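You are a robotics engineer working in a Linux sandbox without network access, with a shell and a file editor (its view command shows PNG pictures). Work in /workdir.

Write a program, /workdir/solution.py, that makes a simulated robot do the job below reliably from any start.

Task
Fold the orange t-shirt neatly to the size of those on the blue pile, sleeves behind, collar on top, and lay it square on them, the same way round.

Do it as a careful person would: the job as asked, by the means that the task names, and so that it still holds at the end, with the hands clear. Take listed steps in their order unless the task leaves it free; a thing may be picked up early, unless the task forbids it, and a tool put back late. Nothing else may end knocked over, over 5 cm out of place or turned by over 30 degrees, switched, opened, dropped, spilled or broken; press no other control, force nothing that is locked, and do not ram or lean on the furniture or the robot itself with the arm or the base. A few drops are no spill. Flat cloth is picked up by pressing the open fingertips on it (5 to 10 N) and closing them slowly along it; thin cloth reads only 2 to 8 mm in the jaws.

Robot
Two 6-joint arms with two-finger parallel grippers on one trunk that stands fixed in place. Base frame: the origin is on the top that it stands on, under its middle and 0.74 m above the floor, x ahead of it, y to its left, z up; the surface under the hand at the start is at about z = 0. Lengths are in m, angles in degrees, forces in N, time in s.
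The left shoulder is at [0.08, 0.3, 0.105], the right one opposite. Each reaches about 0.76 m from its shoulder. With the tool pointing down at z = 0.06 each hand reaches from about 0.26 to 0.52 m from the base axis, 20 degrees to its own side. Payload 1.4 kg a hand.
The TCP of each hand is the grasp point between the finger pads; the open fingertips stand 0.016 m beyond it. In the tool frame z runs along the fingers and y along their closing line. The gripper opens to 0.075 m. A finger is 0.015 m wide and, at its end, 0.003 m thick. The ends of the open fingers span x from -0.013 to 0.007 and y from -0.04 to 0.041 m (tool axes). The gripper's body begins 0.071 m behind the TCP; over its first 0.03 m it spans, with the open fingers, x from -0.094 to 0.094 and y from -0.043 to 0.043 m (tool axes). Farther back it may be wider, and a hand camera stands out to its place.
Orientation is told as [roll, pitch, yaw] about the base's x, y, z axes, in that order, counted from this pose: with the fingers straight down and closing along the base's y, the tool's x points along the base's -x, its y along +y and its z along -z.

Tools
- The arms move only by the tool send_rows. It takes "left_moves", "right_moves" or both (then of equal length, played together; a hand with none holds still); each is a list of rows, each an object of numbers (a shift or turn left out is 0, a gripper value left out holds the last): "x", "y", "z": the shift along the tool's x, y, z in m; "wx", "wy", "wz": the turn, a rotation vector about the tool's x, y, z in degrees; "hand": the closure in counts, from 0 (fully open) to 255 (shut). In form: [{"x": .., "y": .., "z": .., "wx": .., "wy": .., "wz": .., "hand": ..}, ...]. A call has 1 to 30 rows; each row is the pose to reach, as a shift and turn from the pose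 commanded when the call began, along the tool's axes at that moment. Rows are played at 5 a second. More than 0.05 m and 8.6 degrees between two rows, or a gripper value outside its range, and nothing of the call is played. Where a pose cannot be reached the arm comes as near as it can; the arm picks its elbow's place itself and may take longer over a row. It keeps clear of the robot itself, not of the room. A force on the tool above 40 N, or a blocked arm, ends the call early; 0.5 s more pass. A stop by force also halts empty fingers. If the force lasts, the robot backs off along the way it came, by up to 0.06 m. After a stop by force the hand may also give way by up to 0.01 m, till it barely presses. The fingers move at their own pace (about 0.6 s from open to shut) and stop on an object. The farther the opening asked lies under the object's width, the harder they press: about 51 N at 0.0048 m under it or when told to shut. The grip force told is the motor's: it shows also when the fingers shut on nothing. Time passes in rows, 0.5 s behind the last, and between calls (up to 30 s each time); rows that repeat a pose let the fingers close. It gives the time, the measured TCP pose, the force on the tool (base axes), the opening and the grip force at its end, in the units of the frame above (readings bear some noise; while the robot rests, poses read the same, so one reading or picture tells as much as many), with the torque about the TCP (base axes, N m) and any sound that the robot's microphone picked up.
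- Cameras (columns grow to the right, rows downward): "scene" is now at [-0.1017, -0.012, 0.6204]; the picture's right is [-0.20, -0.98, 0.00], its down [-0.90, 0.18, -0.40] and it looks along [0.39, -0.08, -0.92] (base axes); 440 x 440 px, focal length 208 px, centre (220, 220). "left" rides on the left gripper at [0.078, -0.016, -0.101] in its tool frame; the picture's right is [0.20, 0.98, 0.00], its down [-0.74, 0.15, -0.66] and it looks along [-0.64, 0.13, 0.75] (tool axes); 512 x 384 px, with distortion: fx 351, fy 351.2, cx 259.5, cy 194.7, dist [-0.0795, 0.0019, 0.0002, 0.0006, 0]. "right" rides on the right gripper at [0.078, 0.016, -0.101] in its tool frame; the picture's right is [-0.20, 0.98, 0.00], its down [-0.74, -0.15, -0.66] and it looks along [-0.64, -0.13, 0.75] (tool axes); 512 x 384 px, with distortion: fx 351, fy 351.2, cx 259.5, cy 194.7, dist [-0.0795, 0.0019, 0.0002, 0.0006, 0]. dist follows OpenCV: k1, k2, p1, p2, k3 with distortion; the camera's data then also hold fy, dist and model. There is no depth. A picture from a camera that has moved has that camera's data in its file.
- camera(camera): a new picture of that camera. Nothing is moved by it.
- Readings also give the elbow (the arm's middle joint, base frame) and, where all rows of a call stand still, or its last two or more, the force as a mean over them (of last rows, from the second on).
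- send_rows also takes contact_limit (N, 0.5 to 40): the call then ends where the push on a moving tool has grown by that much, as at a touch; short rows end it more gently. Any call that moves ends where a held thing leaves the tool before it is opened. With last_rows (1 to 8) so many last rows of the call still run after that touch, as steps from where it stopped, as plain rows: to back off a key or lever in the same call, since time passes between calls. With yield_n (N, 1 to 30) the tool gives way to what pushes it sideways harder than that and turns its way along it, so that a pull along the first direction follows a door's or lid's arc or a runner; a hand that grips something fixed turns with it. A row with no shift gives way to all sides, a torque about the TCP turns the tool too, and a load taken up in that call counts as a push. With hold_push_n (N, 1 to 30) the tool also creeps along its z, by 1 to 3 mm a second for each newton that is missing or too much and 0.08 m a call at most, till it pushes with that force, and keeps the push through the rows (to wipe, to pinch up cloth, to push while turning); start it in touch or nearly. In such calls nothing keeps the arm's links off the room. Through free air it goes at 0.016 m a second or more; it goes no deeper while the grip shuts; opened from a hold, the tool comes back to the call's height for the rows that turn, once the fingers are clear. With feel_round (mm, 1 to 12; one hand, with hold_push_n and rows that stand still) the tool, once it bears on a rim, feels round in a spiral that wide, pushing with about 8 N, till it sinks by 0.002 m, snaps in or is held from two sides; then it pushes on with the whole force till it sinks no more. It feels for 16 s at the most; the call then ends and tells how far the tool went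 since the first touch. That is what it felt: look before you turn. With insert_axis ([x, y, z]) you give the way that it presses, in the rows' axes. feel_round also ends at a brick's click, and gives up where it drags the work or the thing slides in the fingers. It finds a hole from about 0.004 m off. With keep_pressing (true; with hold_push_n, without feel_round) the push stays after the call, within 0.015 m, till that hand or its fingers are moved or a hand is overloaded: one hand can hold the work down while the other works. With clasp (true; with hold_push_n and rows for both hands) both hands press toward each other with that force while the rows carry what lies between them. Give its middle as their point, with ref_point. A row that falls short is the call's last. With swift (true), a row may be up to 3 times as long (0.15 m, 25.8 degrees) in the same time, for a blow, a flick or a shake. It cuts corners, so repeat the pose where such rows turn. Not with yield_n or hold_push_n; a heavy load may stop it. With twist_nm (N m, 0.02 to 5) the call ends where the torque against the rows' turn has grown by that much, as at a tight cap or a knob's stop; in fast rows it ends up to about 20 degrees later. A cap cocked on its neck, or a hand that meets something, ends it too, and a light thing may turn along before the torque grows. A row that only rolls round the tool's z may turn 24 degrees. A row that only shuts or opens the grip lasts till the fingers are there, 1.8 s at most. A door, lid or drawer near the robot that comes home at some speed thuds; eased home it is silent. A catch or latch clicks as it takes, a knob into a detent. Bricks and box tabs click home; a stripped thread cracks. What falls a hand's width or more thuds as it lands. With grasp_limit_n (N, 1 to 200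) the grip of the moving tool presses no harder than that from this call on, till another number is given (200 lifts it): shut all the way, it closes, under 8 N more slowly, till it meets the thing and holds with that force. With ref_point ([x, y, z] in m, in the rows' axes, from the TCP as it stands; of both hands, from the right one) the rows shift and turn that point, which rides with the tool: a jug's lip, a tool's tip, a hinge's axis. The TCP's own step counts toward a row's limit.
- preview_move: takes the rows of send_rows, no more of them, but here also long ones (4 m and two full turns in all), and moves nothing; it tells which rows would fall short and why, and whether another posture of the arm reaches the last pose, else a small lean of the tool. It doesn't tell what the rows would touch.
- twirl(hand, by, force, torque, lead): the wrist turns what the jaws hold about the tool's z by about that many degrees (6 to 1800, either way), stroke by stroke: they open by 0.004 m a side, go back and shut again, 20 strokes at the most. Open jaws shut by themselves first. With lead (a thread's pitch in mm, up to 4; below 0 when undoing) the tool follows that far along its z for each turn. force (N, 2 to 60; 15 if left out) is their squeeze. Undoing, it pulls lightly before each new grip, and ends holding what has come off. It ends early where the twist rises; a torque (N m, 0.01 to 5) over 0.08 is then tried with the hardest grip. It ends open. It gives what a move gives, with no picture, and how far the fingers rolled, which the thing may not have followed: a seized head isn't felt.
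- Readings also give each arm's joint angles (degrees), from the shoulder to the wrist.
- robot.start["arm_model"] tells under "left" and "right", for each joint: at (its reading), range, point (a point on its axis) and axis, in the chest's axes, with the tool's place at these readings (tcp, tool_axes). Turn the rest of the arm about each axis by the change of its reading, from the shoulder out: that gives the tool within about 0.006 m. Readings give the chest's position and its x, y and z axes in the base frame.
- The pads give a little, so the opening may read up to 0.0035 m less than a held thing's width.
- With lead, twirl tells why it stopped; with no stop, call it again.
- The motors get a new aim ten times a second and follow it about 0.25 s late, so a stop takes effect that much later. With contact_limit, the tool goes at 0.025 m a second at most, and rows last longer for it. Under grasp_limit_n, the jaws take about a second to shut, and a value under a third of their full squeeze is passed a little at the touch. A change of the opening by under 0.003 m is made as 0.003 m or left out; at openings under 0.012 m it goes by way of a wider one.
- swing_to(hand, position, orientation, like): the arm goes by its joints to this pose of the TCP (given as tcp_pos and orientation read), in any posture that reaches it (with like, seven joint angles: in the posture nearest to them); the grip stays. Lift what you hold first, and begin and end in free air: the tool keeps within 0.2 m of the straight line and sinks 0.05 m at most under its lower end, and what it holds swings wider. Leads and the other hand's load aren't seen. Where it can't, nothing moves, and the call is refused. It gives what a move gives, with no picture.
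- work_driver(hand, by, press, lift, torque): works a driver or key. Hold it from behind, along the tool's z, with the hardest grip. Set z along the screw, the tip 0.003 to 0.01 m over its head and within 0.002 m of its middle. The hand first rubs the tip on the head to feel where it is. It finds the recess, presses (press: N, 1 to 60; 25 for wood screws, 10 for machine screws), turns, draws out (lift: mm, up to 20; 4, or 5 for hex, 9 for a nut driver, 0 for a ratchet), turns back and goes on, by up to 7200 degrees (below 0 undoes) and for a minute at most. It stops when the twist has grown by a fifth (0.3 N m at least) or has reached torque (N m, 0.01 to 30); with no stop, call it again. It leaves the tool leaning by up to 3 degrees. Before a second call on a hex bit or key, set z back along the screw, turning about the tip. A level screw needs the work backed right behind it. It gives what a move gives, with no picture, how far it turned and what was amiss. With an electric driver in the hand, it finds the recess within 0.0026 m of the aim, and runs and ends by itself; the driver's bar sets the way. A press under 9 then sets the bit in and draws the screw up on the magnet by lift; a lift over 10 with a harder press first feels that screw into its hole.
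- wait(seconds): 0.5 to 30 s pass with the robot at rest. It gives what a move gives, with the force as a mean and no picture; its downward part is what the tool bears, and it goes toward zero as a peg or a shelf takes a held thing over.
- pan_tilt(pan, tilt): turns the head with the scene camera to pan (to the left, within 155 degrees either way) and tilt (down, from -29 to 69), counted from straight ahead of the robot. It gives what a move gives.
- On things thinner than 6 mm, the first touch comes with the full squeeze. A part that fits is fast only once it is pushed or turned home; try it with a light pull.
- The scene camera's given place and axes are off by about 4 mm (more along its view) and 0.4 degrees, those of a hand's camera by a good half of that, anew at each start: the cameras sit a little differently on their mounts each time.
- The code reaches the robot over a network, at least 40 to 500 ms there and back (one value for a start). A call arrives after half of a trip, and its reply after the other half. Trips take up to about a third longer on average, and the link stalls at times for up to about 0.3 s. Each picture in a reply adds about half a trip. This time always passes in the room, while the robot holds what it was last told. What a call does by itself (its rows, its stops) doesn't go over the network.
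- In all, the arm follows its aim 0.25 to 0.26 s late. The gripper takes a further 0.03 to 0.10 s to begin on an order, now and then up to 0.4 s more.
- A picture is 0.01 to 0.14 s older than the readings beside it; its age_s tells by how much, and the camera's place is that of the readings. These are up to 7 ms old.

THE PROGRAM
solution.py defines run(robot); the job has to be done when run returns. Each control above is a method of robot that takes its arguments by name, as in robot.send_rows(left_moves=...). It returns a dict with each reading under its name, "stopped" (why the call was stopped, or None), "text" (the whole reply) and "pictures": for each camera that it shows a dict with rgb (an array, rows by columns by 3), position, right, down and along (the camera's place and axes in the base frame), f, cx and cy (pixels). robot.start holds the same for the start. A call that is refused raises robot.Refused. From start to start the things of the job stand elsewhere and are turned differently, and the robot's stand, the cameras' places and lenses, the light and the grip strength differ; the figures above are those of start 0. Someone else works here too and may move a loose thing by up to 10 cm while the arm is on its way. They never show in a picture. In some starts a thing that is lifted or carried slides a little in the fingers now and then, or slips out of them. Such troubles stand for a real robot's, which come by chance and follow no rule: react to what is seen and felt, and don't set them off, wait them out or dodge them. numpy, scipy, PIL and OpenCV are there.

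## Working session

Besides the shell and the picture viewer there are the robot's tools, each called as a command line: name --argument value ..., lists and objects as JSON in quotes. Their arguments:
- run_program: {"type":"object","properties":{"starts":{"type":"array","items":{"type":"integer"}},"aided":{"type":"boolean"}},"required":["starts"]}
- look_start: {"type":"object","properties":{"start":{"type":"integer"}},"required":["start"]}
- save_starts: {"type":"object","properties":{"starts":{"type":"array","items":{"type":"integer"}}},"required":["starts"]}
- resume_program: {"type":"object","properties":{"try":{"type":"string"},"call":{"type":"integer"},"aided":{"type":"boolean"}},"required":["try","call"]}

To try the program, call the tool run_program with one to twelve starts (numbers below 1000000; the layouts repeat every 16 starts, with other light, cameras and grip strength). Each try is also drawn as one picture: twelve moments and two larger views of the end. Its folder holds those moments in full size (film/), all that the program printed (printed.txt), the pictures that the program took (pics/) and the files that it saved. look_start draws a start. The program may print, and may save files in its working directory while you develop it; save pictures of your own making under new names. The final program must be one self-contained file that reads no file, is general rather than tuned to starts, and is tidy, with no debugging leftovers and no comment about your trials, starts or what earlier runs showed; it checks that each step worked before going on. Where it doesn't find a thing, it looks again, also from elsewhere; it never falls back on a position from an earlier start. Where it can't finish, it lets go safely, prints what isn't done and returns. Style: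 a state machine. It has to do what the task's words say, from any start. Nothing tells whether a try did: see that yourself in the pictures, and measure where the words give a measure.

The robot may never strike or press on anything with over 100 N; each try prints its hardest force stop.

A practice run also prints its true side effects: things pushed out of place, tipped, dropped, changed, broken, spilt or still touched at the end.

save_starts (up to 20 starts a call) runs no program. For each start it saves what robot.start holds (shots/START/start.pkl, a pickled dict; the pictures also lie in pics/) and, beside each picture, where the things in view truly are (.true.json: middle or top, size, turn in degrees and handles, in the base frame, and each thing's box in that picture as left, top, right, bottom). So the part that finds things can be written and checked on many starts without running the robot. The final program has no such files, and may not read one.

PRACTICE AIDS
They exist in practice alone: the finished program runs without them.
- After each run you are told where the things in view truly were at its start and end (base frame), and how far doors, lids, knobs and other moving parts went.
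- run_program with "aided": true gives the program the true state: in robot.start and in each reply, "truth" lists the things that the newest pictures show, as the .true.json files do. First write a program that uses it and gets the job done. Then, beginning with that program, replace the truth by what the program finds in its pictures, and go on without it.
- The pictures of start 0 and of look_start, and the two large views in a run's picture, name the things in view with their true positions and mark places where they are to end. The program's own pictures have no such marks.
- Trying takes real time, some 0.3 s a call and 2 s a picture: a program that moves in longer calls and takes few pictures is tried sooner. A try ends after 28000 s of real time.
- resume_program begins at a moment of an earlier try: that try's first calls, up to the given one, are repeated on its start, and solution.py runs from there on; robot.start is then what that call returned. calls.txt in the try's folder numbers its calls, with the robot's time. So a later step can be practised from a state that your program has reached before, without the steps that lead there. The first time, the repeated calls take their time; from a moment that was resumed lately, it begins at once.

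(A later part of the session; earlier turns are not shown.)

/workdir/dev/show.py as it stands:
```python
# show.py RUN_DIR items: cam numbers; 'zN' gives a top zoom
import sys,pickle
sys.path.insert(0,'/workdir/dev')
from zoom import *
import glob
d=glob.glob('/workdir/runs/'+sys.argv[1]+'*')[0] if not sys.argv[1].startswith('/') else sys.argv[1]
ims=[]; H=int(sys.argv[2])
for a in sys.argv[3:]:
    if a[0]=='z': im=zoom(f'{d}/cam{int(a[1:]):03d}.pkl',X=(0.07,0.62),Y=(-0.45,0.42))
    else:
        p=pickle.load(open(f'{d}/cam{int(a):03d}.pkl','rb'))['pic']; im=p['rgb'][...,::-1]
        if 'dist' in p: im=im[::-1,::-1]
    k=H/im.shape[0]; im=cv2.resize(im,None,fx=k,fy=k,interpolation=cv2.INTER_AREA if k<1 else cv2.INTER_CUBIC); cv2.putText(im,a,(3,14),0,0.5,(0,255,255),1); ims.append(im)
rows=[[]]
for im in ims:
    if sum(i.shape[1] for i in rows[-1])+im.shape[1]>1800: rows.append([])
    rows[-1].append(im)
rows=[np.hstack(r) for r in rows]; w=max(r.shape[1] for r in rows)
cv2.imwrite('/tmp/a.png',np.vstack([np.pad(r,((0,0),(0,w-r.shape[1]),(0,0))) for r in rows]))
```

```bash
cd /workdir && cat src/b_see.py && cat dev/dbg.py && cat dev/mk.sh dev/last.sh
```

```text
# ---------------------------------------------------------------- seeing

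CELL = 0.002                                # the top view's grid
MAP_X, MAP_Y = 0.8, 0.6                     # its far and left borders
MAP_SHAPE = (420, 600)
FINGER_HULL = np.array([[x, y, z] for z, xs, ys in ((0.0, (-0.004, 0.004), (-0.001, 0.004)),
                                                    (-0.075, (-0.02, 0.02), (-0.001, 0.026)))
                        for x in xs for y in ys])


def to_cell(xy):
    """Column and row of the top view."""
    xy = np.asarray(xy, float)
    return np.stack([MAP_Y - xy[..., 1], MAP_X - xy[..., 0]], -1) / CELL


def from_cell(cell):
    cell = np.asarray(cell, float)
    return np.stack([MAP_X - cell[..., 1] * CELL, MAP_Y - cell[..., 0] * CELL], -1)


MAP_XY = from_cell(np.stack(np.meshgrid(np.arange(MAP_SHAPE[1]), np.arange(MAP_SHAPE[0])), -1))


def project(picture, points):
    ray = points - picture["position"]
    depth = np.maximum(ray @ picture["along"], 1e-3)
    x, y = ray @ picture["right"] / depth, ray @ picture["down"] / depth
    if "dist" in picture:
        r2 = np.minimum(x * x + y * y, 2.0)
        bulge = 1 + picture["dist"][0] * r2 + picture["dist"][1] * r2 * r2
        x, y = x * bulge, y * bulge
    return np.stack([picture["cx"] + picture["f"] * x, picture["cy"] + picture.get("fy", picture["f"]) * y], -1)


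def top_view(picture, height):
    """The picture as a map of the level plane at that height."""
    pixels = project(picture, np.dstack([MAP_XY, np.full(MAP_SHAPE, height)])) - 0.5
    return cv2.remap(np.ascontiguousarray(picture["rgb"]), pixels.astype(np.float32), None, cv2.INTER_CUBIC)


def disc(radius):
    return cv2.getStructuringElement(cv2.MORPH_ELLIPSE, (2 * radius + 1, 2 * radius + 1))


def largest_patch(mask):
    count, labels, stats, _ = cv2.connectedComponentsWithStats(mask.astype(np.uint8))
    if count < 2:
        return np.zeros(mask.shape, bool)
    return labels == 1 + stats[1:, cv2.CC_STAT_AREA].argmax()


def is_orange(view):
    r, g, b = np.moveaxis(view.astype(np.float32), -1, 0)
    return (r - b > 0.42 * r) & (r - g > 0.27 * r) & (r > 35)


def is_blue(view):
    r, g, b = np.moveaxis(view.astype(np.float32), -1, 0)
    return (b - r > 0.4 * b) & (b > 50)


def orange_patch(view):
    closed = cv2.morphologyEx(is_orange(view).astype(np.uint8), cv2.MORPH_CLOSE, disc(2))
    return ndimage.binary_fill_holes(largest_patch(closed))


def blue_patch(view):
    opened = cv2.morphologyEx(is_blue(view).astype(np.uint8), cv2.MORPH_OPEN, disc(2))
    return ndimage.binary_fill_holes(largest_patch(opened))


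def finger_pixels(picture, tip, frame, opening):
    """Where the hand's own fingers cover its picture."""
    covered = np.zeros(picture["rgb"].shape[:2], np.uint8)
    for sign in (-1, 1):
        corners = FINGER_HULL * [1, sign, 1] + [0, sign * opening / 2, 0]
        outline = cv2.convexHull(project(picture, tip + corners @ frame.T).astype(np.int32))
        cv2.fillConvexPoly(covered, outline, 1)
    return cv2.dilate(covered, disc(5)) > 0


def seen_shift(picture, hidden, coloured, patch, height, spot):
    """How far from its place in the patch a hand's camera sees the outline round this spot."""
    signs = np.where(coloured(picture["rgb"]), 1.0, -1.0) * ~hidden
    seen = top_view({**picture, "rgb": signs.astype(np.float32)}, height)
    seen *= np.exp(-((MAP_XY - spot) ** 2).sum(-1) / (2 * 0.04 ** 2))
    search, reach = 16, 45
    centre = tuple(np.round(to_cell(spot)).astype(float))
    window = cv2.getRectSubPix(seen, (2 * reach + 1,) * 2, centre)
    outline = cv2.getRectSubPix(np.where(patch, 1, -1).astype(np.float32), (2 * (reach + search) + 1,) * 2, centre)
    cells = np.stack(np.meshgrid(*[np.arange(-search, search + 1)] * 2), -1)
    score = cv2.matchTemplate(outline, window, cv2.TM_CCORR) - 0.35 * (cells ** 2).sum(-1)
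    return CELL * cells.reshape(-1, 2)[score.argmax()][::-1]


def far_edge(view):
    """How far ahead the table ends."""
    bright = view.max(-1)[:, np.abs(MAP_XY[0, :, 1]) < 0.2].astype(np.float32)
    profile = np.percentile(bright, 70, axis=1)
    x = MAP_XY[:, 0, 0]
    dark = (profile < 0.55 * np.median(profile[(x > 0.15) & (x < 0.45)])) & (x > 0.4)
    return min(0.7, x[dark].min()) if dark.any() else 0.7


def sample(grid, xy):
    cell = np.round(to_cell(xy)).astype(int)
    return grid[cell[..., 1].clip(0, MAP_SHAPE[0] - 1), cell[..., 0].clip(0, MAP_SHAPE[1] - 1)]


def signed_distance(mask):
    """Distance to the mask's border in m, positive inside."""
    inside = cv2.distanceTransform(mask.astype(np.uint8), cv2.DIST_L2, 5)
    outside = cv2.distanceTransform((~mask).astype(np.uint8), cv2.DIST_L2, 5)
    return (inside - outside + np.where(mask, -0.5, 0.5)) * CELL
import os,time,pickle,warnings,traceback,json
warnings.simplefilter('ignore')
START=int(''.join(ch for ch in os.getcwd().split('start')[-1].split('_')[0] if ch.isdigit()) or 0) if 'start' in os.getcwd() else -1
class Spy:
    def __init__(s,r): s.r=r; s.start=r.start; s.n=0; s.log=open('log.txt','w'); s.truth=r.start.get('truth'); s.t0=time.time(); s.clock=0
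    def note(s,*a): print('#%d t%.0f'%(s.n,s.clock),*a,file=s.log,flush=True)
    def __getattr__(s,name):
        def f(**k):
            s.n+=1
            try: r=getattr(s.r,name)(**k)
            except Exception as e:
                print(s.n,name,'REFUSED',e,file=s.log,flush=True); raise
            s.clock=r.get('clock',s.clock)
            if r.get('truth') is not None: s.truth=r['truth']
            msg=''
            if 'left_tcp_pos' in r:
                for h in ('left','right'):
                    if h+'_moves' in k or k.get('hand')==h: msg+=' %s %s F%s w%.4f g%.0f'%(h[0].upper(),r[h+'_tcp_pos'],r[h+'_ft_force'],r[h+'_gripper_width'],r[h+'_grip_force'])
                if name=='send_rows': msg+=' n=%d'%len(k.get('left_moves') or k.get('right_moves'))
            if r.get('stopped'): msg+=' STOP '+str(r['stopped'])
            if name=='send_rows':
                extra=[l for l in r['text'].split('\n') if not l.startswith(('left_','right_','chest','clock','head pan','left joints allow','right joints allow'))]
                if extra: msg+=' | '+' | '.join(extra)
            if name=='camera':
                pickle.dump({'pic':r['pictures'][k['camera']],'truth':r.get('truth')},open('cam%03d.pkl'%s.n,'wb'))
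                msg+=' '+k['camera']
                for t in r.get('truth') or []:
                    if 'orange' in t['name']: msg+=' oc %s neck %s open %s top %s'%(t.get('own_corners'),t.get('neck'),t.get('lies_open'),t.get('top_z'))
            print('  %d %s t%.1f w%.0f%s'%(s.n,name,s.clock,time.time()-s.t0,msg),file=s.log,flush=True)
            return r
        return f
    def tee(s):
        t=[x for x in s.truth or [] if 'orange' in x['name']]
        return t[0] if t else None
def save_top(spy,view,tag,pts=(),lines=(),truth=True):
    im=np.ascontiguousarray(view[...,::-1]).copy()
    t=spy.tee() if truth else None
    if t and 'own_corners' in t:
        for p,c,l in zip(t['own_corners']+[t['neck']],[(0,255,0)]*2+[(255,255,0)]*2+[(255,0,255)],'01234'):
            cv2.circle(im,tuple(int(v) for v in to_cell(np.array(p[:2]))),3,c,-1)
    for p in pts: cv2.drawMarker(im,tuple(int(v) for v in to_cell(np.array(p[:2]))),(0,0,255),cv2.MARKER_CROSS,9,1)
    for l in lines: cv2.polylines(im,[to_cell(np.array(l)[:,:2]).round().astype(np.int32)],False,(255,255,255),1)
    cv2.imwrite('t%03d_%s.jpg'%(spy.n,tag),im[50:410,50:550],[cv2.IMWRITE_JPEG_QUALITY,92])
#!/bin/bash
cd /workdir; cat src/*.py dev/dbg.py "$@" > solution.py; python3 -c "import ast;ast.parse(open('solution.py').read())"; date
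#!/bin/bash
# last.sh height items... : log digest and pictures of the newest run ('all' = every picture)
cd /workdir; d=$(ls -d runs/* | tail -1); echo $d $(tail -n 1 $d/calls.txt | cut -c1-30)
grep -E "^#|STOP|REFUSED|\| [a-z]|Trouble" $d/log.txt | sed 's/F\[[^]]*\]//g' | cut -c1-260
grep -E "g[1-9]" $d/log.txt | sed -E 's/^ *([0-9]+) .* t[0-9.]+ w[0-9]+/\1/; s/F?\[[^]]*\]//g; s/ +/ /g' | tr '\n' ';' | cut -c1-700; echo
h=$1; shift; f=$(ls $d/cam*.pkl | sed 's/.*cam0*\([0-9]*\).pkl/\1/'); items=""
for n in $f; do if grep -q "^  $((n-1)) send_rows.*L \[0.29.*R \[0.29" $d/log.txt; then items="$items z$n"; else items="$items $n"; fi; done
rm -f /tmp/a.png; python3 dev/show.py $(pwd)/$d $h ${@:-$items}
```

```bash
cd /workdir && cat dev/common.py
```

```text
A=np.array
PARK={s:(at([0.30,ARM_BASE[s][1]*1.1],0.22),tool_frame(0.,np.radians(25))) for s in SIDES}
def park(H):
    H.follow({s:[(*PARK[s],None)] for s in SIDES},step=0.1,swift=True)
def look(H,h=0.008):
    pic=H.robot.camera(camera='scene')['pictures']['scene']; return top_view(pic,h)
def descr(F): return 'yaw%.0f tilt%.0f lean%.0f'%(np.degrees(heading(F[:2,1])-np.pi/2),np.degrees(np.arcsin(-F[2,0])),np.degrees(np.arcsin(F[2,1])))
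def resync(robot,here=False,pile=(0.587,0.073,165)):
    robot=Spy(robot)
    robot.start=robot.wait(seconds=0.5)
    T=Table(); T.pile=Oblong(pile[:2],direction(np.radians(pile[2]+90)),0.229,0.189)
    H=Hands(robot,T)
    for s in SIDES:
        if here: H.swing(s,*H.measured(s)); H.opening[s]=0. if robot.start[s+'_grip_force']>3 else H.width(s)
        else: H.swing(s,*PARK[s])
    return robot,H
def peek(H,side,target,dist=0.2,elev=35):
    "move that hand so that its camera looks at the target, take a picture"
    cam=A([0.078,0.016*(1 if side=='right' else -1),-0.101]); along=A([-0.64,0.13*(-1 if side=='right' else 1),0.75])
    az=heading(target[:2]-ARM_BASE[side]); best=None
    for yaw in az+np.radians([0,-15,15,-30,30,-45,45]):
        F=tool_frame(yaw,np.radians(50-elev)); al=F@along
        tip=target-al*dist-F@cam+F[:,2]*0.016
        tip=tip+[0,0,max(0,0.08-tip[2])]
        if H.table.usable(side,tip,F): break
    H.follow({side:[(tip,F,0.075)]},step=0.08,swift=True)
    H.robot.camera(camera=side)
def let_go(H,sides,gap=0.02):
    P={s:H.aim[s] for s in sides}
    H.follow({s:[(Q+[0,0,0.002],G,gap),(Q-G[:,2]*0.01+[0,0,0.002],G,gap),(Q-G[:,2]*0.035,G,gap),(Q-G[:,2]*0.05+[0,0,0.03],G,gap)] for s,(Q,G) in P.items()})
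def rail(H,Y,frames,pts,**k):
    "both hands along the same x,z track; pts: (x,z,pitch)"
    H.follow({s:[(A([x,Y[s],z])+frames[s][1],turned([0,-1,0],np.radians(p))@frames[s][0],None) for x,z,p in pts] for s in SIDES},**k)
def grasp_options(H,side,xy,close,slack=20,lean=0.,z=0.0):
    "close: unit vector (inward for an edge); lean>0 puts the outer finger lower"
    dev,flip,tilt=(g.ravel() for g in np.meshgrid(np.radians(np.arange(-slack,slack+1,10)),(-1,1),np.radians(np.arange(-40,51,5)),indexing='ij'))
    F=turned(-at(left_of(close),0),lean)@tool_frame(heading(close)+dev+flip*np.pi/2,tilt)
    ok=H.table.usable(side,at(xy,z),F)&H.table.usable(side,at(xy,z+0.04),F)
    j=solve_arm(side,at(xy,z),F)[0]
    cost=2*tilt**2+np.abs(tilt)*0.3+np.abs(dev)+0.03*j[:,5]**4
    return F[ok],cost[ok]
def choose2(H,T,slack=20,lean=0.,z=0.,keep=False):
    "T: side->(xy,close); a hand not in T stays"
    O={s:grasp_options(H,s,*T[s],slack,lean,z) if s in T else (H.aim[s][1][None],np.zeros(1)) for s in SIDES}
    if keep:
        for s in T: k=O[s][0][:,:,1]@H.aim[s][1][:,1]>0; O[s]=(O[s][0][k],O[s][1][k])
    if not len(O['left'][1])*len(O['right'][1]): raise Trouble('no grasp')
    B={s:arm_balls(s,np.tile(at(T[s][0],z+0.02) if s in T else H.tip(s),(len(O[s][0]),1)),O[s][0]) for s in SIDES}
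    room=room_between(B['left'][:,None],B['right'][None])
    c=O['left'][1][:,None]+O['right'][1]+60*np.maximum(0,0.022-room); i,j=np.unravel_index(c.argmin(),c.shape)
    R={'left':O['left'][0][i],'right':O['right'][0][j]}; H.robot.note('choose',{s:descr(R[s]) for s in T},'room %.3f'%room[i,j])
    return {s:R[s] for s in T}
def pinch4(H,G,op=0.04,z=-0.008,cams=False):
    "G: side->(held point, inward dir or None, frame); with inward the inner finger stays where it lands"
    def P(s,o): p,n,F=G[s]; return p if n is None else p-n*o/2
    def Z(s,o): return abs(G[s][2][2,1])*o/2
    H.follow({s:[(at(P(s,op),z+0.08),G[s][2],op)] for s in G},step=0.1,swift=True)
    H.follow({s:[(at(P(s,op),zz+Z(s,op)),G[s][2],None) for zz in (z+0.04,z+0.012,z,z)] for s in G})
    H.robot.note('touch',{s:(H.measured(s)[0].round(4).tolist(),H.reading[s+'_ft_force'][2]) for s in G})
    if cams:
        for s in G: H.robot.camera(camera=s)
    os_=[o for o in np.arange(op-0.009,0.004,-0.009)]+[0.]
    H.follow({s:[(at(P(s,o),z+Z(s,o)+0.002*(1-o/op)),None,o) for o in os_]+[(at(P(s,0.),z+dz),None,0.) for dz in (0.0035,0.005,0.01,0.02)] for s in G})
    if cams:
        for s in G: H.robot.camera(camera=s)
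    H.robot.note('held',{s:H.width(s) for s in G})
def rot2(a): return A([[np.cos(a),-np.sin(a)],[np.sin(a),np.cos(a)]])
def slide_plan(H,C,centre,goal,turn,n=7):
    "C: side->contact; returns side->(tips,frames)"
    ts=np.linspace(0,1,n); O={}
    for s,c in C.items():
        tips=A([at(centre+(goal-centre)*t+rot2(turn*t)@(c-centre),0.) for t in ts])
        yaw,t0,t1=(g.ravel() for g in np.meshgrid(np.radians(np.arange(-180,180,15)),np.radians(np.arange(-30,41,10)),np.radians(np.arange(-30,41,10)),indexing='ij'))
        F=tool_frame((yaw[:,None]+turn*ts).ravel(),(t0[:,None]+(t1-t0)[:,None]*ts).ravel()).reshape(-1,n,3,3)
        T=np.broadcast_to(tips,F.shape[:2]+(3,))
        ok=H.table.usable(s,T,F).all(1)&H.table.usable(s,T[:,[0,-1]]+[0,0,0.07],F[:,[0,-1]]).all(1)
        cost=np.abs(t0)+np.abs(t1); i=np.flatnonzero(ok); i=i[cost[i].argsort()[:60]]
        if not len(i): raise Trouble('no slide '+s)
        O[s]=(T[i],F[i],cost[i])
    if len(C)==1: s=list(C)[0]; return {s:(O[s][0][0],O[s][1][0])}
    room=room_between(arm_balls('left',*O['left'][:2])[:,None],arm_balls('right',*O['right'][:2])[None]).min(-1)
    c=O['left'][2][:,None]+O['right'][2]+60*np.maximum(0,0.022-room); i,j=np.unravel_index(c.argmin(),c.shape)
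    H.robot.note('slide room',room[i,j],[descr(f) for f in O['left'][1][i][[0,-1]]],[descr(f) for f in O['right'][1][j][[0,-1]]])
    return {'left':(O['left'][0][i],O['left'][1][i]),'right':(O['right'][0][j],O['right'][1][j])}
def slide(H,C,centre,goal,turn,z=-0.002,op=0.075):
    P=slide_plan(H,C,centre,goal,turn)
    H.follow({s:[(T[0]+[0,0,0.07],F[0],op)] for s,(T,F) in P.items()},step=0.1,swift=True)
    H.follow({s:[(T[0]+[0,0,zz],F[0],op) for zz in (0.025,z,z)] for s,(T,F) in P.items()})
    H.robot.note('press',{s:(H.measured(s)[0].round(4).tolist(),H.reading[s+'_ft_force'][2]) for s in P})
    H.follow({s:[(t+[0,0,z],f,op) for t,f in zip(T[1:],F[1:])]+[(T[-1]+[0,0,zz],F[-1],op) for zz in (z,0.02,0.07)] for s,(T,F) in P.items()},step=0.03)
def rect_of(view,towards):
    m=orange_patch(view); P=MAP_XY[m].astype(np.float32); (cx,cy),(w,h),ang=cv2.minAreaRect(P)
    a=max([direction(np.radians(ang)+k*np.pi/2) for k in range(4)],key=lambda d:d@towards); l=left_of(a)
    return A([cx,cy]),a,np.ptp(P@a),np.ptp(P@l)
def pinch5(H,G,op=0.05,z=-0.005,cams=False):
    "G: side->(inner finger xy, inward dir, frame); the inner finger stays where it lands"
    def P(s,o,zz): p,n,F=G[s]; y=F[:,1]*np.sign(F[:2,1]@n); return at(p,zz)-y*o/2
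    H.follow({s:[(P(s,op,z+0.09),G[s][2],op)] for s in G},step=0.1,swift=True)
    H.follow({s:[(P(s,op,zz),G[s][2],None) for zz in (z+0.05,z+0.022,z+0.01,z,z)] for s in G})
    H.robot.note('touch',{s:(H.measured(s)[0].round(4).tolist(),H.reading[s+'_ft_force'][2]) for s in G})
    if cams:
        for s in G: H.robot.camera(camera=s)
    os_=[o for o in np.arange(op-0.009,0.004,-0.009)]+[0.]
    H.follow({s:[(P(s,o,z),None,o) for o in os_]+[(P(s,0.,z+dz),None,0.) for dz in (0.0015,0.003,0.01,0.025)] for s in G})
    if cams:
        for s in G: H.robot.camera(camera=s)
    H.robot.note('held',{s:H.width(s) for s in G})
def hand_shift(H,s,col,patch,h,spot):
    pic=H.robot.camera(camera=s)['pictures'][s]
    return seen_shift(pic,finger_pixels(pic,*H.measured(s),H.width(s)),col,patch,h,spot)
def pinch6(H,G,patch,h,op=0.05,z=-0.005,cams=False):
    "G: side->(inner finger xy, inward dir, frame); returns corrected spots"
    G=dict(G)
    def P(s,o,zz): p,n,F=G[s]; y=F[:,1]*np.sign(F[:2,1]@n); return at(p,zz)-y*o/2
    H.follow({s:[(P(s,op,0.09),G[s][2],op)] for s in G},step=0.1,swift=True)
    H.follow({s:[(P(s,op,2*h+0.022),G[s][2],op)] for s in G})
    for s in G:
        d=hand_shift(H,s,is_orange,patch,h,G[s][0]); lag=(H.tip(s)-H.measured(s)[0])
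        H.robot.note('shift',s,d,'lag',lag.round(4)); G[s]=(G[s][0]+d+0.5*lag[:2],*G[s][1:])
    H.follow({s:[(P(s,op,zz),G[s][2],None) for zz in (2*h+0.02,z+0.019,z+0.009,z,z)] for s in G})
    H.robot.note('touch',{s:((H.measured(s)[0]-H.tip(s)).round(4).tolist(),H.reading[s+'_ft_force'][2]) for s in G})
    if cams:
        for s in G: H.robot.note('shift2',s,hand_shift(H,s,is_orange,patch,h,G[s][0]))
    os_=[o for o in np.arange(op-0.009,0.004,-0.009)]+[0.]
    H.follow({s:[(P(s,o,z),None,o) for o in os_]+[(P(s,0.,z+dz),None,0.) for dz in (0.0015,0.003,0.01,0.025)] for s in G})
    if cams:
        for s in G: H.robot.camera(camera=s)
    H.robot.note('held',{s:H.width(s) for s in G})
    return {s:G[s][0] for s in G}
```

```bash
cd /workdir && for f in 28 29 30 27 1; do echo "=== exp$f"; cat dev/exp$f.py; done; cat dev/fake.py
```

```text
=== exp28
def run(robot):
    robot,H=resync(robot,pile=(0.398,0.166,112))
    try:
        v=look(H,0.006); pile=H.table.pile
        c,a,L,W=rect_of(v,A([1,0.])) if 'fk' not in os.getcwd() else (A([0.274,-0.115]),direction(-0.1),0.422,0.19)
        l=left_of(a); robot.note(c,a,L,W)
        top=c+a*L/2; sg={'left':1,'right':-1}; off=W/2-0.022
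        P={s:top-a*0.053+l*sg[s]*off for s in SIDES}
        inw={s:-rot2(np.radians(20)*sg[s])@a for s in SIDES}
        F=choose2(H,{s:(P[s]-inw[s]*0.02,inw[s]) for s in SIDES},slack=10,lean=np.radians(4))
        real=pinch6(H,{s:(P[s],inw[s],F[s]) for s in SIDES},orange_patch(v),0.005,op=0.046,z=-0.004,cams=True)
        e=-pile.axis; O=pile.point(pile.length/2,0)
        def go(pts,**k): H.follow({s:[(at(m+left_of(d)*sg[s]*(off+0.004)+(real[s]-P[s])*0.5,z),turned([0,0,1],heading(d)-heading(a)-np.radians(tw)*sg[s])@F[s],None) for m,d,z,tw in pts] for s in SIDES},**k)
        m=top-a*0.053
        go([(m,a,0.06,0),(m-a*0.05,a,0.17,5),(A([0.29,-0.1]),a,0.31,10)],step=0.035)
        robot.camera(camera='scene')
        go([(A([0.255,0.0]),direction(0.2),0.31,15),(O-e*0.03+left_of(e)*0.015,e,0.31,20)],step=0.03)
        robot.camera(camera='scene')
        go([(O+e*0.1,e,0.31,20),(O+e*0.17,e,0.305,20)],step=0.03)
        robot.camera(camera='scene')
        go([(O+e*0.235,e,0.30,20)],step=0.03)
        robot.camera(camera='scene')
    except Exception as e:
        robot.note('EXC',traceback.format_exc()); print('EXC',e)
=== exp29
def run(robot):
    robot,H=resync(robot,here=True,pile=(0.398,0.166,112))
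    try:
        pile=H.table.pile; e=-pile.axis; O=pile.point(pile.length/2,0); l=left_of(e); sg={'left':1,'right':-1}; off=0.078
        F={s:H.aim[s][1] for s in SIDES}
        def go(pts,fr=None,**k): H.follow({s:[(at(O+e*q+l*(t+sg[s]*off),z),None if fr is None else fr[s],None) for q,t,z in pts] for s in SIDES},**k)
        go([(0.25,-0.06,0.305),(0.27,-0.06,0.305),(0.275,-0.0,0.30)],step=0.03)
        robot.camera(camera='scene')
        G=choose2(H,{s:(O+e*0.04+l*sg[s]*off,rot2(-np.radians(10)*sg[s])@e) for s in SIDES},slack=10,z=0.05,keep=True)
        go([(0.24,0,0.26),(0.17,0,0.205)],G,step=0.03)
        robot.camera(camera='scene')
        go([(0.07,0,0.11),(0.04,0,0.062)],G,step=0.03)
        for s in SIDES: robot.camera(camera=s)
        H.follow({s:[(H.tip(s)+at(-e*q,z),None,o) for q,z,o in ((0,0,0.),(0,0,0.025),(0,0,0.025),(0.012,0.002,0.025),(0.025,0.012,0.025),(0.035,0.05,0.025),(0.035,0.08,0.025))] for s in SIDES})
        park(H); look(H); peek(H,'right',A([0.39,0.16,0.05]),dist=0.3,elev=35); park(H); peek(H,'left',A([0.39,0.16,0.05]),dist=0.33,elev=50)
    except Exception as e:
        robot.note('EXC',traceback.format_exc()); print('EXC',e)
=== exp30
def run(robot):
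    robot,H=resync(robot,here=True,pile=(0.398,0.166,112))
    try:
        sg={'left':1,'right':-1}; off=0.08; F={s:H.aim[s][1] for s in SIDES}
        def go(pts,**k): H.follow({s:[(A([x,y+sg[s]*off,z]),F[s],None) for x,y,z in pts] for s in SIDES},**k)
        go([(0.38,-0.12,0.17),(0.29,-0.15,0.31)],step=0.04)
        y=-0.15
        for z in (0.335,0.35,0.365,0.38):
            go([(0.29,y,z)],step=0.04); robot.camera(camera='scene')
            y=-0.15 if y>-0.1 else 0.02
            go([(0.29,y,z)],step=0.04); robot.camera(camera='scene')
        go([(0.33,y,0.35),(0.42,y,0.28)],step=0.04); robot.camera(camera='scene')
    except Exception as e:
        robot.note('EXC',traceback.format_exc()); print('EXC',e)
=== exp27
def run(robot):
    robot,H=resync(robot)
    try:
        c=A([0.575,0.075]); H.table.pile=None
        P=slide_plan(H,{'left':c},c,A([0.37,0.17]),np.radians(-75)); T,F=P['left']
        H.follow({'left':[(T[0]+[0,0,0.1],F[0],0.075)]},step=0.1,swift=True)
        for z in (0.055,0.045,0.035,0.027):
            H.follow({'left':[(T[0]+[0,0,z],F[0],0.075)]}); robot.note(z,H.measured('left')[0].round(4),H.reading['left_ft_force'])
        robot.camera(camera='left')
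        H.follow({'left':[(t+[0,0,z],f,0.075) for t,f in zip(T[1:],F[1:])]+[(T[-1]+[0,0,zz],F[-1],0.075) for zz in (z,0.06,0.11)]},step=0.03)
        park(H); look(H); peek(H,'left',A([0.37,0.17,0.02]),dist=0.3,elev=35); park(H)
    except Exception as e:
        robot.note('EXC',traceback.format_exc()); print('EXC',e)
=== exp1
PARK={s:(at([0.30,ARM_BASE[s][1]*1.1],0.22),tool_frame(0.,np.radians(25))) for s in SIDES}
def radial(side,xy,tilt=0.):
    return tool_frame(heading(np.asarray(xy[:2])-ARM_BASE[side]),np.radians(tilt))
def park(H):
    H.follow({s:[(*PARK[s],None)] for s in SIDES},step=0.1,swift=True)
def look(H):
    pic=H.robot.camera(camera='scene')['pictures']['scene']; return top_view(pic,0.008)
def best_frame(side,xy,close,z=0.0,slack=25):
    "close: closing direction angle"
    dev,flip,tilt=np.meshgrid(np.radians(np.arange(-slack,slack+1,5)),[-1,1],np.radians(np.arange(-45,61,5)),indexing='ij')
    yaw=(close+dev+flip*np.pi/2).ravel(); F=tool_frame(yaw,tilt.ravel())
    j,ok,e,w=solve_arm(side,at(xy,z),F)
    ok&=solve_arm(side,at(xy,z+0.05),F)[1]
    cost=np.abs(tilt.ravel())+np.abs(dev.ravel())*0.8+0.3*np.abs(j[:,5])+np.where(ok,0,100)
    i=cost.argmin(); return cost[i],F[i]
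def pinch(H,G,opening=0.045,z=-0.008):
    H.follow({s:[(at(xy,0.10),F,opening)] for s,(xy,F) in G.items()},step=0.1,swift=True)
    H.follow({s:[(at(xy,0.04),F,None),(at(xy,z+0.012),F,None),(at(xy,z),F,None),(at(xy,z),F,None)] for s,(xy,F) in G.items()})
    H.follow({s:[(at(xy,z+dz),F,o) for dz,o in ((0.001,opening*.7),(0.002,opening*.4),(0.003,opening*.15),(0.005,0),(0.008,0),(0.012,0))] for s,(xy,F) in G.items()})
def plan_line(free,side,L=0.52):
    rng=np.random.default_rng(0); n=6000
    A=rng.uniform([0.1,-0.4],[0.6,0.4],(n,2)); th=rng.uniform(-np.pi,np.pi,n); B=A+L*direction(th).T
    cl=np.min([sample(free,A+(B-A)*t) for t in np.linspace(0,1,7)],0)
    rB=np.linalg.norm(B-ARM_BASE[side],axis=1); rA=np.linalg.norm(A-ARM_BASE[side],axis=1)
    rA2=np.minimum(*[np.linalg.norm(A-ARM_BASE[s],axis=1) for s in SIDES])
    cost=-np.minimum(cl,0.1)*5+3*np.maximum(0,rB-0.42)+5*np.maximum(0,0.2-rB)+3*np.maximum(0,rA2-0.42)+5*np.maximum(0,0.2-rA2)+np.maximum(0,rA-0.5)+3*np.maximum(0,0.25-rA)
    i=cost.argmin(); return A[i],B[i]
def hang_and_lay(H,side,free):
    A,B=plan_line(free,side)
    out=A-ARM_BASE[side]; top=ARM_BASE[side]+unit(out)*np.clip(np.linalg.norm(out),0.28,0.45)
    p=H.tip(side)
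    H.follow({side:[(at(p,0.12),None,None)]})
    if H.width(side)<0.0005: H.robot.note('EMPTY')
    F=radial(side,top,105)
    H.follow({side:[(at(top,0.64),F,None)]},step=0.07,swift=True)
    H.follow({side:[(at(top,z),F,None) for z in (0.52,0.64,0.52,0.64,0.64,0.64)]},step=0.14,swift=True)
    H.robot.camera(camera='scene')
    H.follow({side:[(at(top+(B-top)*0.1,0.5),radial(side,top,90),None),(at(top+(B-top)*0.8,0.1),radial(side,B,15),None),(at(B,0.02),radial(side,B,0),None)]},step=0.06,swift=True)
    H.follow({side:[(at(B,0.02),None,0.05),(at(B,0.02),None,0.05),(at(B,0.03),None,0.05),(at(B,0.12),None,0.05)]})
    return A,B
def run(robot):
    robot=Spy(robot); H=Hands(robot)
    try:
        robot.pan_tilt(pan=0,tilt=55)
        for s in SIDES: H.swing(s,*PARK[s])
        v=look(H); xe=far_edge(v); pile=blue_patch(v)
        X,Y=MAP_XY[...,0],MAP_XY[...,1]
        table=(X<xe)&(X>0.07)&(np.abs(Y)<0.42)&~((X<0.12)&(np.abs(Y)>0.19))
        free=signed_distance(table&~pile)
        m=orange_patch(v); c=MAP_XY[m].mean(0); save_top(robot,v,'heap',[c])
        side='left' if c[1]>0 else 'right'; F=radial(side,c)
        H.follow({side:[(at(c,0.12),F,0.045),(at(c,0.05),F,0.045)]})
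        H.follow({side:[(at(c,0.05),F,0)]},hold=1)
        for k in range(3):
            A,B=hang_and_lay(H,side,free)
            park(H); v=look(H); m=orange_patch(v); P=MAP_XY[m]
            d=np.linalg.norm(P-B,axis=1); tip=P[d.argmax()]
            near=P[np.linalg.norm(P-tip,axis=1)<0.05].mean(0); u=unit(near-tip)
            g=tip+u*0.012
            if k<2:
                opts={s:best_frame(s,g,heading(u)+(np.pi/2 if START%2 else 0)) for s in SIDES}
                side=min(SIDES,key=lambda s:opts[s][0]+np.linalg.norm(g-ARM_BASE[s]))
                save_top(robot,v,'line',[g],[[A,B]])
                pinch(H,{side:(g,opts[side][1])},0.04)
        tip2=P[np.linalg.norm(P-tip,axis=1).argmax()]; u2=unit(P[np.linalg.norm(P-tip2,axis=1)<0.05].mean(0)-tip2); g2=tip2+u2*0.012
        save_top(robot,v,'line',[g,g2],[[A,B]])
        ends=sorted([(g,u),(g2,u2)],key=lambda e:-e[0][1])
        pinch(H,{s:(e[0],best_frame(s,e[0],heading(e[1])+np.pi/2,slack=90)[1]) for s,e in zip(SIDES,ends)},0.04)
        D=np.linalg.norm(g-g2); robot.note('D',D)
        H.follow({s:[(at(H.tip(s),0.1),None,None)] for s in SIDES})
        sg={'left':1,'right':-1}
        H.follow({s:[(np.array([0.42,sg[s]*D/2,0.4]),tool_frame(-sg[s]*0.5,1.1),None)] for s in SIDES})
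        H.follow({s:[(np.array([0.42,sg[s]*D/2,z]),None,None) for z in (0.3,0.42,0.3,0.42,0.42,0.42)] for s in SIDES},step=0.14,swift=True)
        robot.camera(camera='scene')
        H.follow({s:[(np.array([0.46,sg[s]*D/2,0.28]),None,None),(np.array([0.22,sg[s]*D/2,0.06]),tool_frame(-sg[s]*0.3,0.),None),(np.array([0.19,sg[s]*D/2,0.05]),None,None)] for s in SIDES})
        H.follow({s:[(H.tip(s),None,0.05)]*3+[(at(H.tip(s),0.13),None,None)] for s in SIDES})
        park(H); v=look(H); save_top(robot,v,'diag')
    except Exception as e:
        robot.note('EXC',traceback.format_exc()); print('EXC',e)
# dry run of solution.py against a robot that only follows rows and replays one picture
import sys,os,pickle,numpy as np,runpy
from scipy.spatial.transform import Rotation as Rot
class Fake:
    class Refused(Exception): pass
    def __init__(s,st,pics=None):
        s.start=pickle.load(open(f'/workdir/shots/{st}/start.pkl','rb')); s.r={k:v for k,v in s.start.items() if k!='pictures'}; s.r['text']=''; s.pics=pics
    def pan_tilt(s,**k): return dict(s.r)
    def wait(s,**k): return dict(s.r)
    def swing_to(s,hand,position,orientation): s.r[hand+'_tcp_pos']=position; s.r[hand+'_orientation']=orientation; return dict(s.r)
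    def camera(s,camera):
        if s.pics and camera=='scene':
            d=pickle.load(open(s.pics.pop(0) if len(s.pics)>1 else s.pics[0],'rb')); return {'pictures':{camera:d['pic']},'truth':d['truth'],'stopped':None}
        return {'pictures':{camera:s.start['pictures'][camera]},'stopped':None}
    def send_rows(s,swift=False,**k):
        R0=np.diag([-1.,1,-1]); sc=3 if swift else 1
        for h in ('left','right'):
            rows=k.get(h+'_moves')
            if not rows: continue
            assert len(rows)<=30
            lp=np.zeros(3); lr=Rot.identity()
            for r in rows:
                p=np.array([r[a] for a in 'xyz']); w=Rot.from_rotvec([r['w'+a] for a in 'xyz'],degrees=True)
                assert np.linalg.norm(p-lp)<=0.05*sc and np.degrees((w*lr.inv()).magnitude())<=8.6*sc,(p-lp,np.degrees((w*lr.inv()).magnitude()))
                lp,lr=p,w
            R=Rot.from_euler('xyz',s.r[h+'_orientation'],degrees=True).as_matrix()@R0
            s.r[h+'_tcp_pos']=list((np.array(s.r[h+'_tcp_pos'])+R@lp).round(5)); s.r[h+'_orientation']=list(Rot.from_matrix(R@lr.as_matrix()@R0).as_euler('xyz',degrees=True))
            s.r[h+'_tcp_pos']=[float(v) for v in s.r[h+'_tcp_pos']]
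            s.r[h+'_gripper_width']=max(0.003,0.075*(1-rows[-1]['hand']/255)); s.r[h+'_grip_force']=50; n=len(rows)
        s.r['clock']+=0.2*n+0.7
        return dict(s.r)
if __name__=='__main__':
    for st in sys.argv[1:]:
        os.makedirs(f'/tmp/fk_start{st}',exist_ok=True); os.chdir(f'/tmp/fk_start{st}')
        f=Fake(int(st)); runpy.run_path('/workdir/solution.py')['run'](f); print(st,'clock',round(f.r['clock']))
```

```bash
cd /workdir && ls runs | awk -F_ '{print $1}' | uniq -c | tr '\n' ' '; echo; for f in 9 10 11 12 13; do echo "=== exp$f"; cat dev/exp$f.py | cut -c1-260; done; cat dev/sheet.py dev/show.py
```

```text
      1 002       1 003       4 004      12 005       1 006       1 007       4 008       1 009       1 010       1 011       1 012       1 013       1 014       1 015       1 016       1 017       1 018       1 019       1 020       1 021       1 022       1 023       1 024       1 025       1 026       1 027       1 028       1 029       1 030       1 031       1 032       1 033       1 034       1 035       1 036       1 037       1 038       1 039       1 040       1 041       1 042       1 043       1 044       1 045       1 046       1 047       1 048       1 049       1 050       1 051       1 052       1 053       1 054       1 055       1 056       1 057       8 058       1 059       1 060       1 061       1 062       1 063       1 064 
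=== exp9
def run(robot):
    robot,H=resync(robot)
    try:
        c=A([0.267,0.005]); a=A([0,1.])
        slide(H,{'left':c+a*0.115,'right':c-a*0.115},c,A([0.30,-0.15]),np.radians(-22))
        park(H); v=look(H)
        c,a,L,W=rect_of(v,A([0,1.])) if 'fk' not in os.getcwd() else (A([0.3,-0.145]),direction(1.22),0.425,0.19)
        l=left_of(a); robot.note(c,a,L,W)
        top=c+a*L/2; sg={'left':1,'right':-1}
        P={s:top-a*0.058+l*sg[s]*0.075 for s in SIDES}
        F=choose2(H,{s:(P[s]+a*0.012,-a) for s in SIDES},slack=20,lean=np.radians(5))
        pinch4(H,{s:(P[s],-a,F[s]) for s in SIDES},op=0.05,cams=True)
        def go(pts,**k): H.follow({s:[(at(P[s]+a*d+l*sg[s]*0.003,z),turned(-at(l,0),np.radians(p))@F[s],None) for d,z,p in pts] for s in SIDES},**k)
        go([(0.01,0.06,0),(0.06,0.16,0),(0.0,0.17,0)],step=0.035)
        robot.camera(camera='scene')
        hem=A(robot.tee()['own_corners'])[:2,:2].mean(0) if 'fk' not in os.getcwd() else c-a*0.08
        d=(hem-P['left'])@a+0.025; robot.note('d',d)
        go([(d+0.13,0.15,0),(d+0.03,0.06,0),(d,0.025,0)],step=0.035)
        let_go(H,SIDES,0.025)
        park(H); look(H); peek(H,'left',A([0.3,-0.12,0.02]),dist=0.3,elev=35)
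    except Exception as e:
        robot.note('EXC',traceback.format_exc()); print('EXC',e)
=== exp10
def run(robot):
    robot,H=resync(robot)
    try:
        slide(H,{'left':A([0.42,-0.135]),'right':A([0.22,-0.11])},A([0.32,-0.124]),A([0.262,-0.11]),np.radians(6))
        park(H); v=look(H)
        c,a,L,W=rect_of(v,A([1,0.])) if 'fk' not in os.getcwd() else (A([0.3,-0.1]),direction(0.1),0.425,0.19)
        l=left_of(a); robot.note(c,a,L,W)
        top=c+a*L/2; sg={'left':1,'right':-1}
        P={s:top-a*0.062+l*sg[s]*0.07 for s in SIDES}
        F=choose2(H,{s:(P[s]+a*0.012,-a) for s in SIDES},slack=20,lean=np.radians(5))
        pinch4(H,{s:(P[s],-a,F[s]) for s in SIDES},op=0.05,cams=False)
        def go(pts,**k): H.follow({s:[(at(P[s]+a*d+l*sg[s]*0.003,z),turned(-at(l,0),np.radians(p))@F[s],None) for d,z,p in pts] for s in SIDES},**k)
        go([(0.01,0.06,0),(0.04,0.16,0),(0.0,0.17,0)],step=0.035)
        robot.camera(camera='scene')
        hem=A(robot.tee()['own_corners'])[:2,:2].mean(0) if 'fk' not in os.getcwd() else c-a*0.12
        d=(hem-P['left'])@a-0.005; robot.note('d',d)
        go([(d+0.14,0.16,0),(d+0.04,0.07,0),(d,0.025,0)],step=0.035)
        robot.camera(camera='left');robot.camera(camera='right')
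        let_go(H,SIDES,0.025)
        park(H); look(H); peek(H,'left',A([0.28,-0.12,0.02]),dist=0.3,elev=35)
    except Exception as e:
        robot.note('EXC',traceback.format_exc()); print('EXC',e)
=== exp11
def run(robot):
    robot,H=resync(robot)
    try:
        c=A([0.222,-0.11]); a=direction(np.radians(171)); pile=H.table.pile
        slide(H,{'right':c},c,A([0.335,-0.115]),np.radians(88),z=0.002)
        park(H); v=look(H,0.015)
    except Exception as e:
        robot.note('EXC',traceback.format_exc()); print('EXC',e)
=== exp12
def run(robot):
    robot,H=resync(robot)
    try:
        pile=H.table.pile; v=look(H,0.015)
        c,a,L,W=rect_of(v,pile.axis) if 'fk' not in os.getcwd() else (A([0.32,-0.13]),direction(4.4),0.21,0.195)
        robot.note(c,np.degrees(heading(a)),L,W)
        P=Oblong(c,a,L,W); corner=P.point(-L/2,W/2); d=unit(corner-c)
        held=corner-d*0.04
        peek(H,"right",A([0.52,-0.02,0.03]),dist=0.42,elev=30)
        F=choose2(H,{'left':(held+d*0.02,-d)},slack=10,lean=np.radians(4))['left']
        pinch4(H,{'left':(held,-d,F)},op=0.05,z=-0.006,cams=True)
        goal=pile.point(-pile.length/2+0.008,pile.width/2)-d*0.03
        G=tool_frame(np.radians(-30),np.radians(38))
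        H.follow({'left':[(at(held+d*0.02,0.05),F,None),(at(held+d*0.06,0.085),F,None)]},step=0.03)
        robot.camera(camera='right')
        H.follow({'left':[(at((held+goal)/2+d*0.02,0.085),F,None)]},step=0.03)
        robot.camera(camera='right')
        H.follow({'left':[(at(goal-d*0.02,0.078),G,None),(at(goal,0.062),G,None)]},step=0.03)
        robot.camera(camera='right');robot.camera(camera='left')
        let_go(H,['left'],0.025)
        park(H); look(H); peek(H,'right',A([0.58,0.07,0.05]),dist=0.33,elev=40)
    except Exception as e:
        robot.note('EXC',traceback.format_exc()); print('EXC',e)
=== exp13
def run(robot):
    robot,H=resync(robot)
    try:
        pile=H.table.pile; v=look(H,0.015)
        c,a,L,W=rect_of(v,pile.axis) if 'fk' not in os.getcwd() else (A([0.32,-0.13]),direction(4.4),0.21,0.195)
        robot.note(c,np.degrees(heading(a)),L,W)
        P=Oblong(c,a,L,W); corner=P.point(-L/2,W/2); d=unit(corner-c)
        held=corner-d*0.042
        peek(H,"right",A([0.52,-0.02,0.03]),dist=0.42,elev=30)
        F=choose2(H,{'left':(held+d*0.02,-d)},slack=10,lean=np.radians(20))['left']
        pinch4(H,{'left':(held,-d,F)},op=0.055,z=-0.008,cams=True)
        goal=pile.point(-pile.length/2+0.008,pile.width/2)-d*0.03
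        G=tool_frame(np.radians(-30),np.radians(38))
        T=pile.point(pile.length/2,-pile.width/2); e=unit(goal-T); D=np.linalg.norm(goal-T); robot.note('D',D)
        def go(pts): H.follow({'left':[(at(T+e*s,z),f,None) for s,z,f in pts]},step=0.03)
        H.follow({'left':[(at(held+d*0.02,0.12),F,None)]},step=0.03)
        go([(0.02,0.24,F),(0.06,0.27,F)])
        robot.camera(camera='right');robot.camera(camera='scene')
        go([(0.11,0.26,F),(0.19,0.18,G)])
        robot.camera(camera='right')
        go([(D-0.015,0.10,G),(D,0.06,G)])
        robot.camera(camera='right');robot.camera(camera='left')
        let_go(H,['left'],0.025)
        park(H); look(H); peek(H,'right',A([0.58,0.07,0.05]),dist=0.33,elev=40)
    except Exception as e:
        robot.note('EXC',traceback.format_exc()); print('EXC',e)
import sys,glob,cv2,numpy as np,re
# sheet.py RUN pattern width starts... : one row per start
run,pat,w=sys.argv[1],sys.argv[2],int(sys.argv[3]); starts=sys.argv[4:] or sorted((d.split('start')[-1] for d in glob.glob(f'/workdir/runs/{run}_*')),key=int)
cols=1760//w; cells=[]
for s in starts:
    fs=[f for f in sorted(glob.glob(f'/workdir/runs/{run}_*start{s}/t*.jpg')) if re.search(pat,f.split('/')[-1])]
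    row=[]
    for f in fs:
        im=cv2.imread(f); h=int(w*0.72); k=min(w/im.shape[1],h/im.shape[0]); im=cv2.resize(im,None,fx=k,fy=k,interpolation=cv2.INTER_AREA if k<1 else cv2.INTER_CUBIC)[:h,:w]
        c=np.zeros((h,w,3),np.uint8); c[:im.shape[0],:im.shape[1]]=im
        t=f's{s} '+f.split('/')[-1][1:-4]; cv2.putText(c,t,(2,12),0,0.45,(0,0,0),3); cv2.putText(c,t,(2,12),0,0.45,(0,255,255),1); row.append(c)
    cells.append(row)
n=max(map(len,cells)); blank=np.zeros((int(w*0.72),w,3),np.uint8)
if n<=cols//2 or n==1:
    flat=[c for r in cells for c in r+[blank]*(n-len(r))]; cols=cols//n*n
else:
    cols=min(cols,n); flat=[c for r in cells for c in r+[blank]*(-len(r)%cols)]
flat+=[blank]*(-len(flat)%cols)
cv2.imwrite('/tmp/a.png',np.vstack([np.hstack(flat[i:i+cols]) for i in range(0,len(flat),cols)]))
# show.py RUN_DIR items: cam numbers; 'zN' gives a top zoom
import sys,pickle
sys.path.insert(0,'/workdir/dev')
from zoom import *
import glob
d=glob.glob('/workdir/runs/'+sys.argv[1]+'*')[0] if not sys.argv[1].startswith('/') else sys.argv[1]
ims=[]; H=int(sys.argv[2])
for a in sys.argv[3:]:
    if a[0]=='z': im=zoom(f'{d}/cam{int(a[1:]):03d}.pkl',X=(0.07,0.62),Y=(-0.45,0.42))
    else:
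        p=pickle.load(open(f'{d}/cam{int(a):03d}.pkl','rb'))['pic']; im=p['rgb'][...,::-1]
        if 'dist' in p: im=im[::-1,::-1]
    k=H/im.shape[0]; im=cv2.resize(im,None,fx=k,fy=k,interpolation=cv2.INTER_AREA if k<1 else cv2.INTER_CUBIC); cv2.putText(im,a,(3,14),0,0.5,(0,255,255),1); ims.append(im)
rows=[[]]
for im in ims:
    if sum(i.shape[1] for i in rows[-1])+im.shape[1]>1800: rows.append([])
    rows[-1].append(im)
rows=[np.hstack(r) for r in rows]; w=max(r.shape[1] for r in rows)
cv2.imwrite('/tmp/a.png',np.vstack([np.pad(r,((0,0),(0,w-r.shape[1]),(0,0))) for r in rows]))
```

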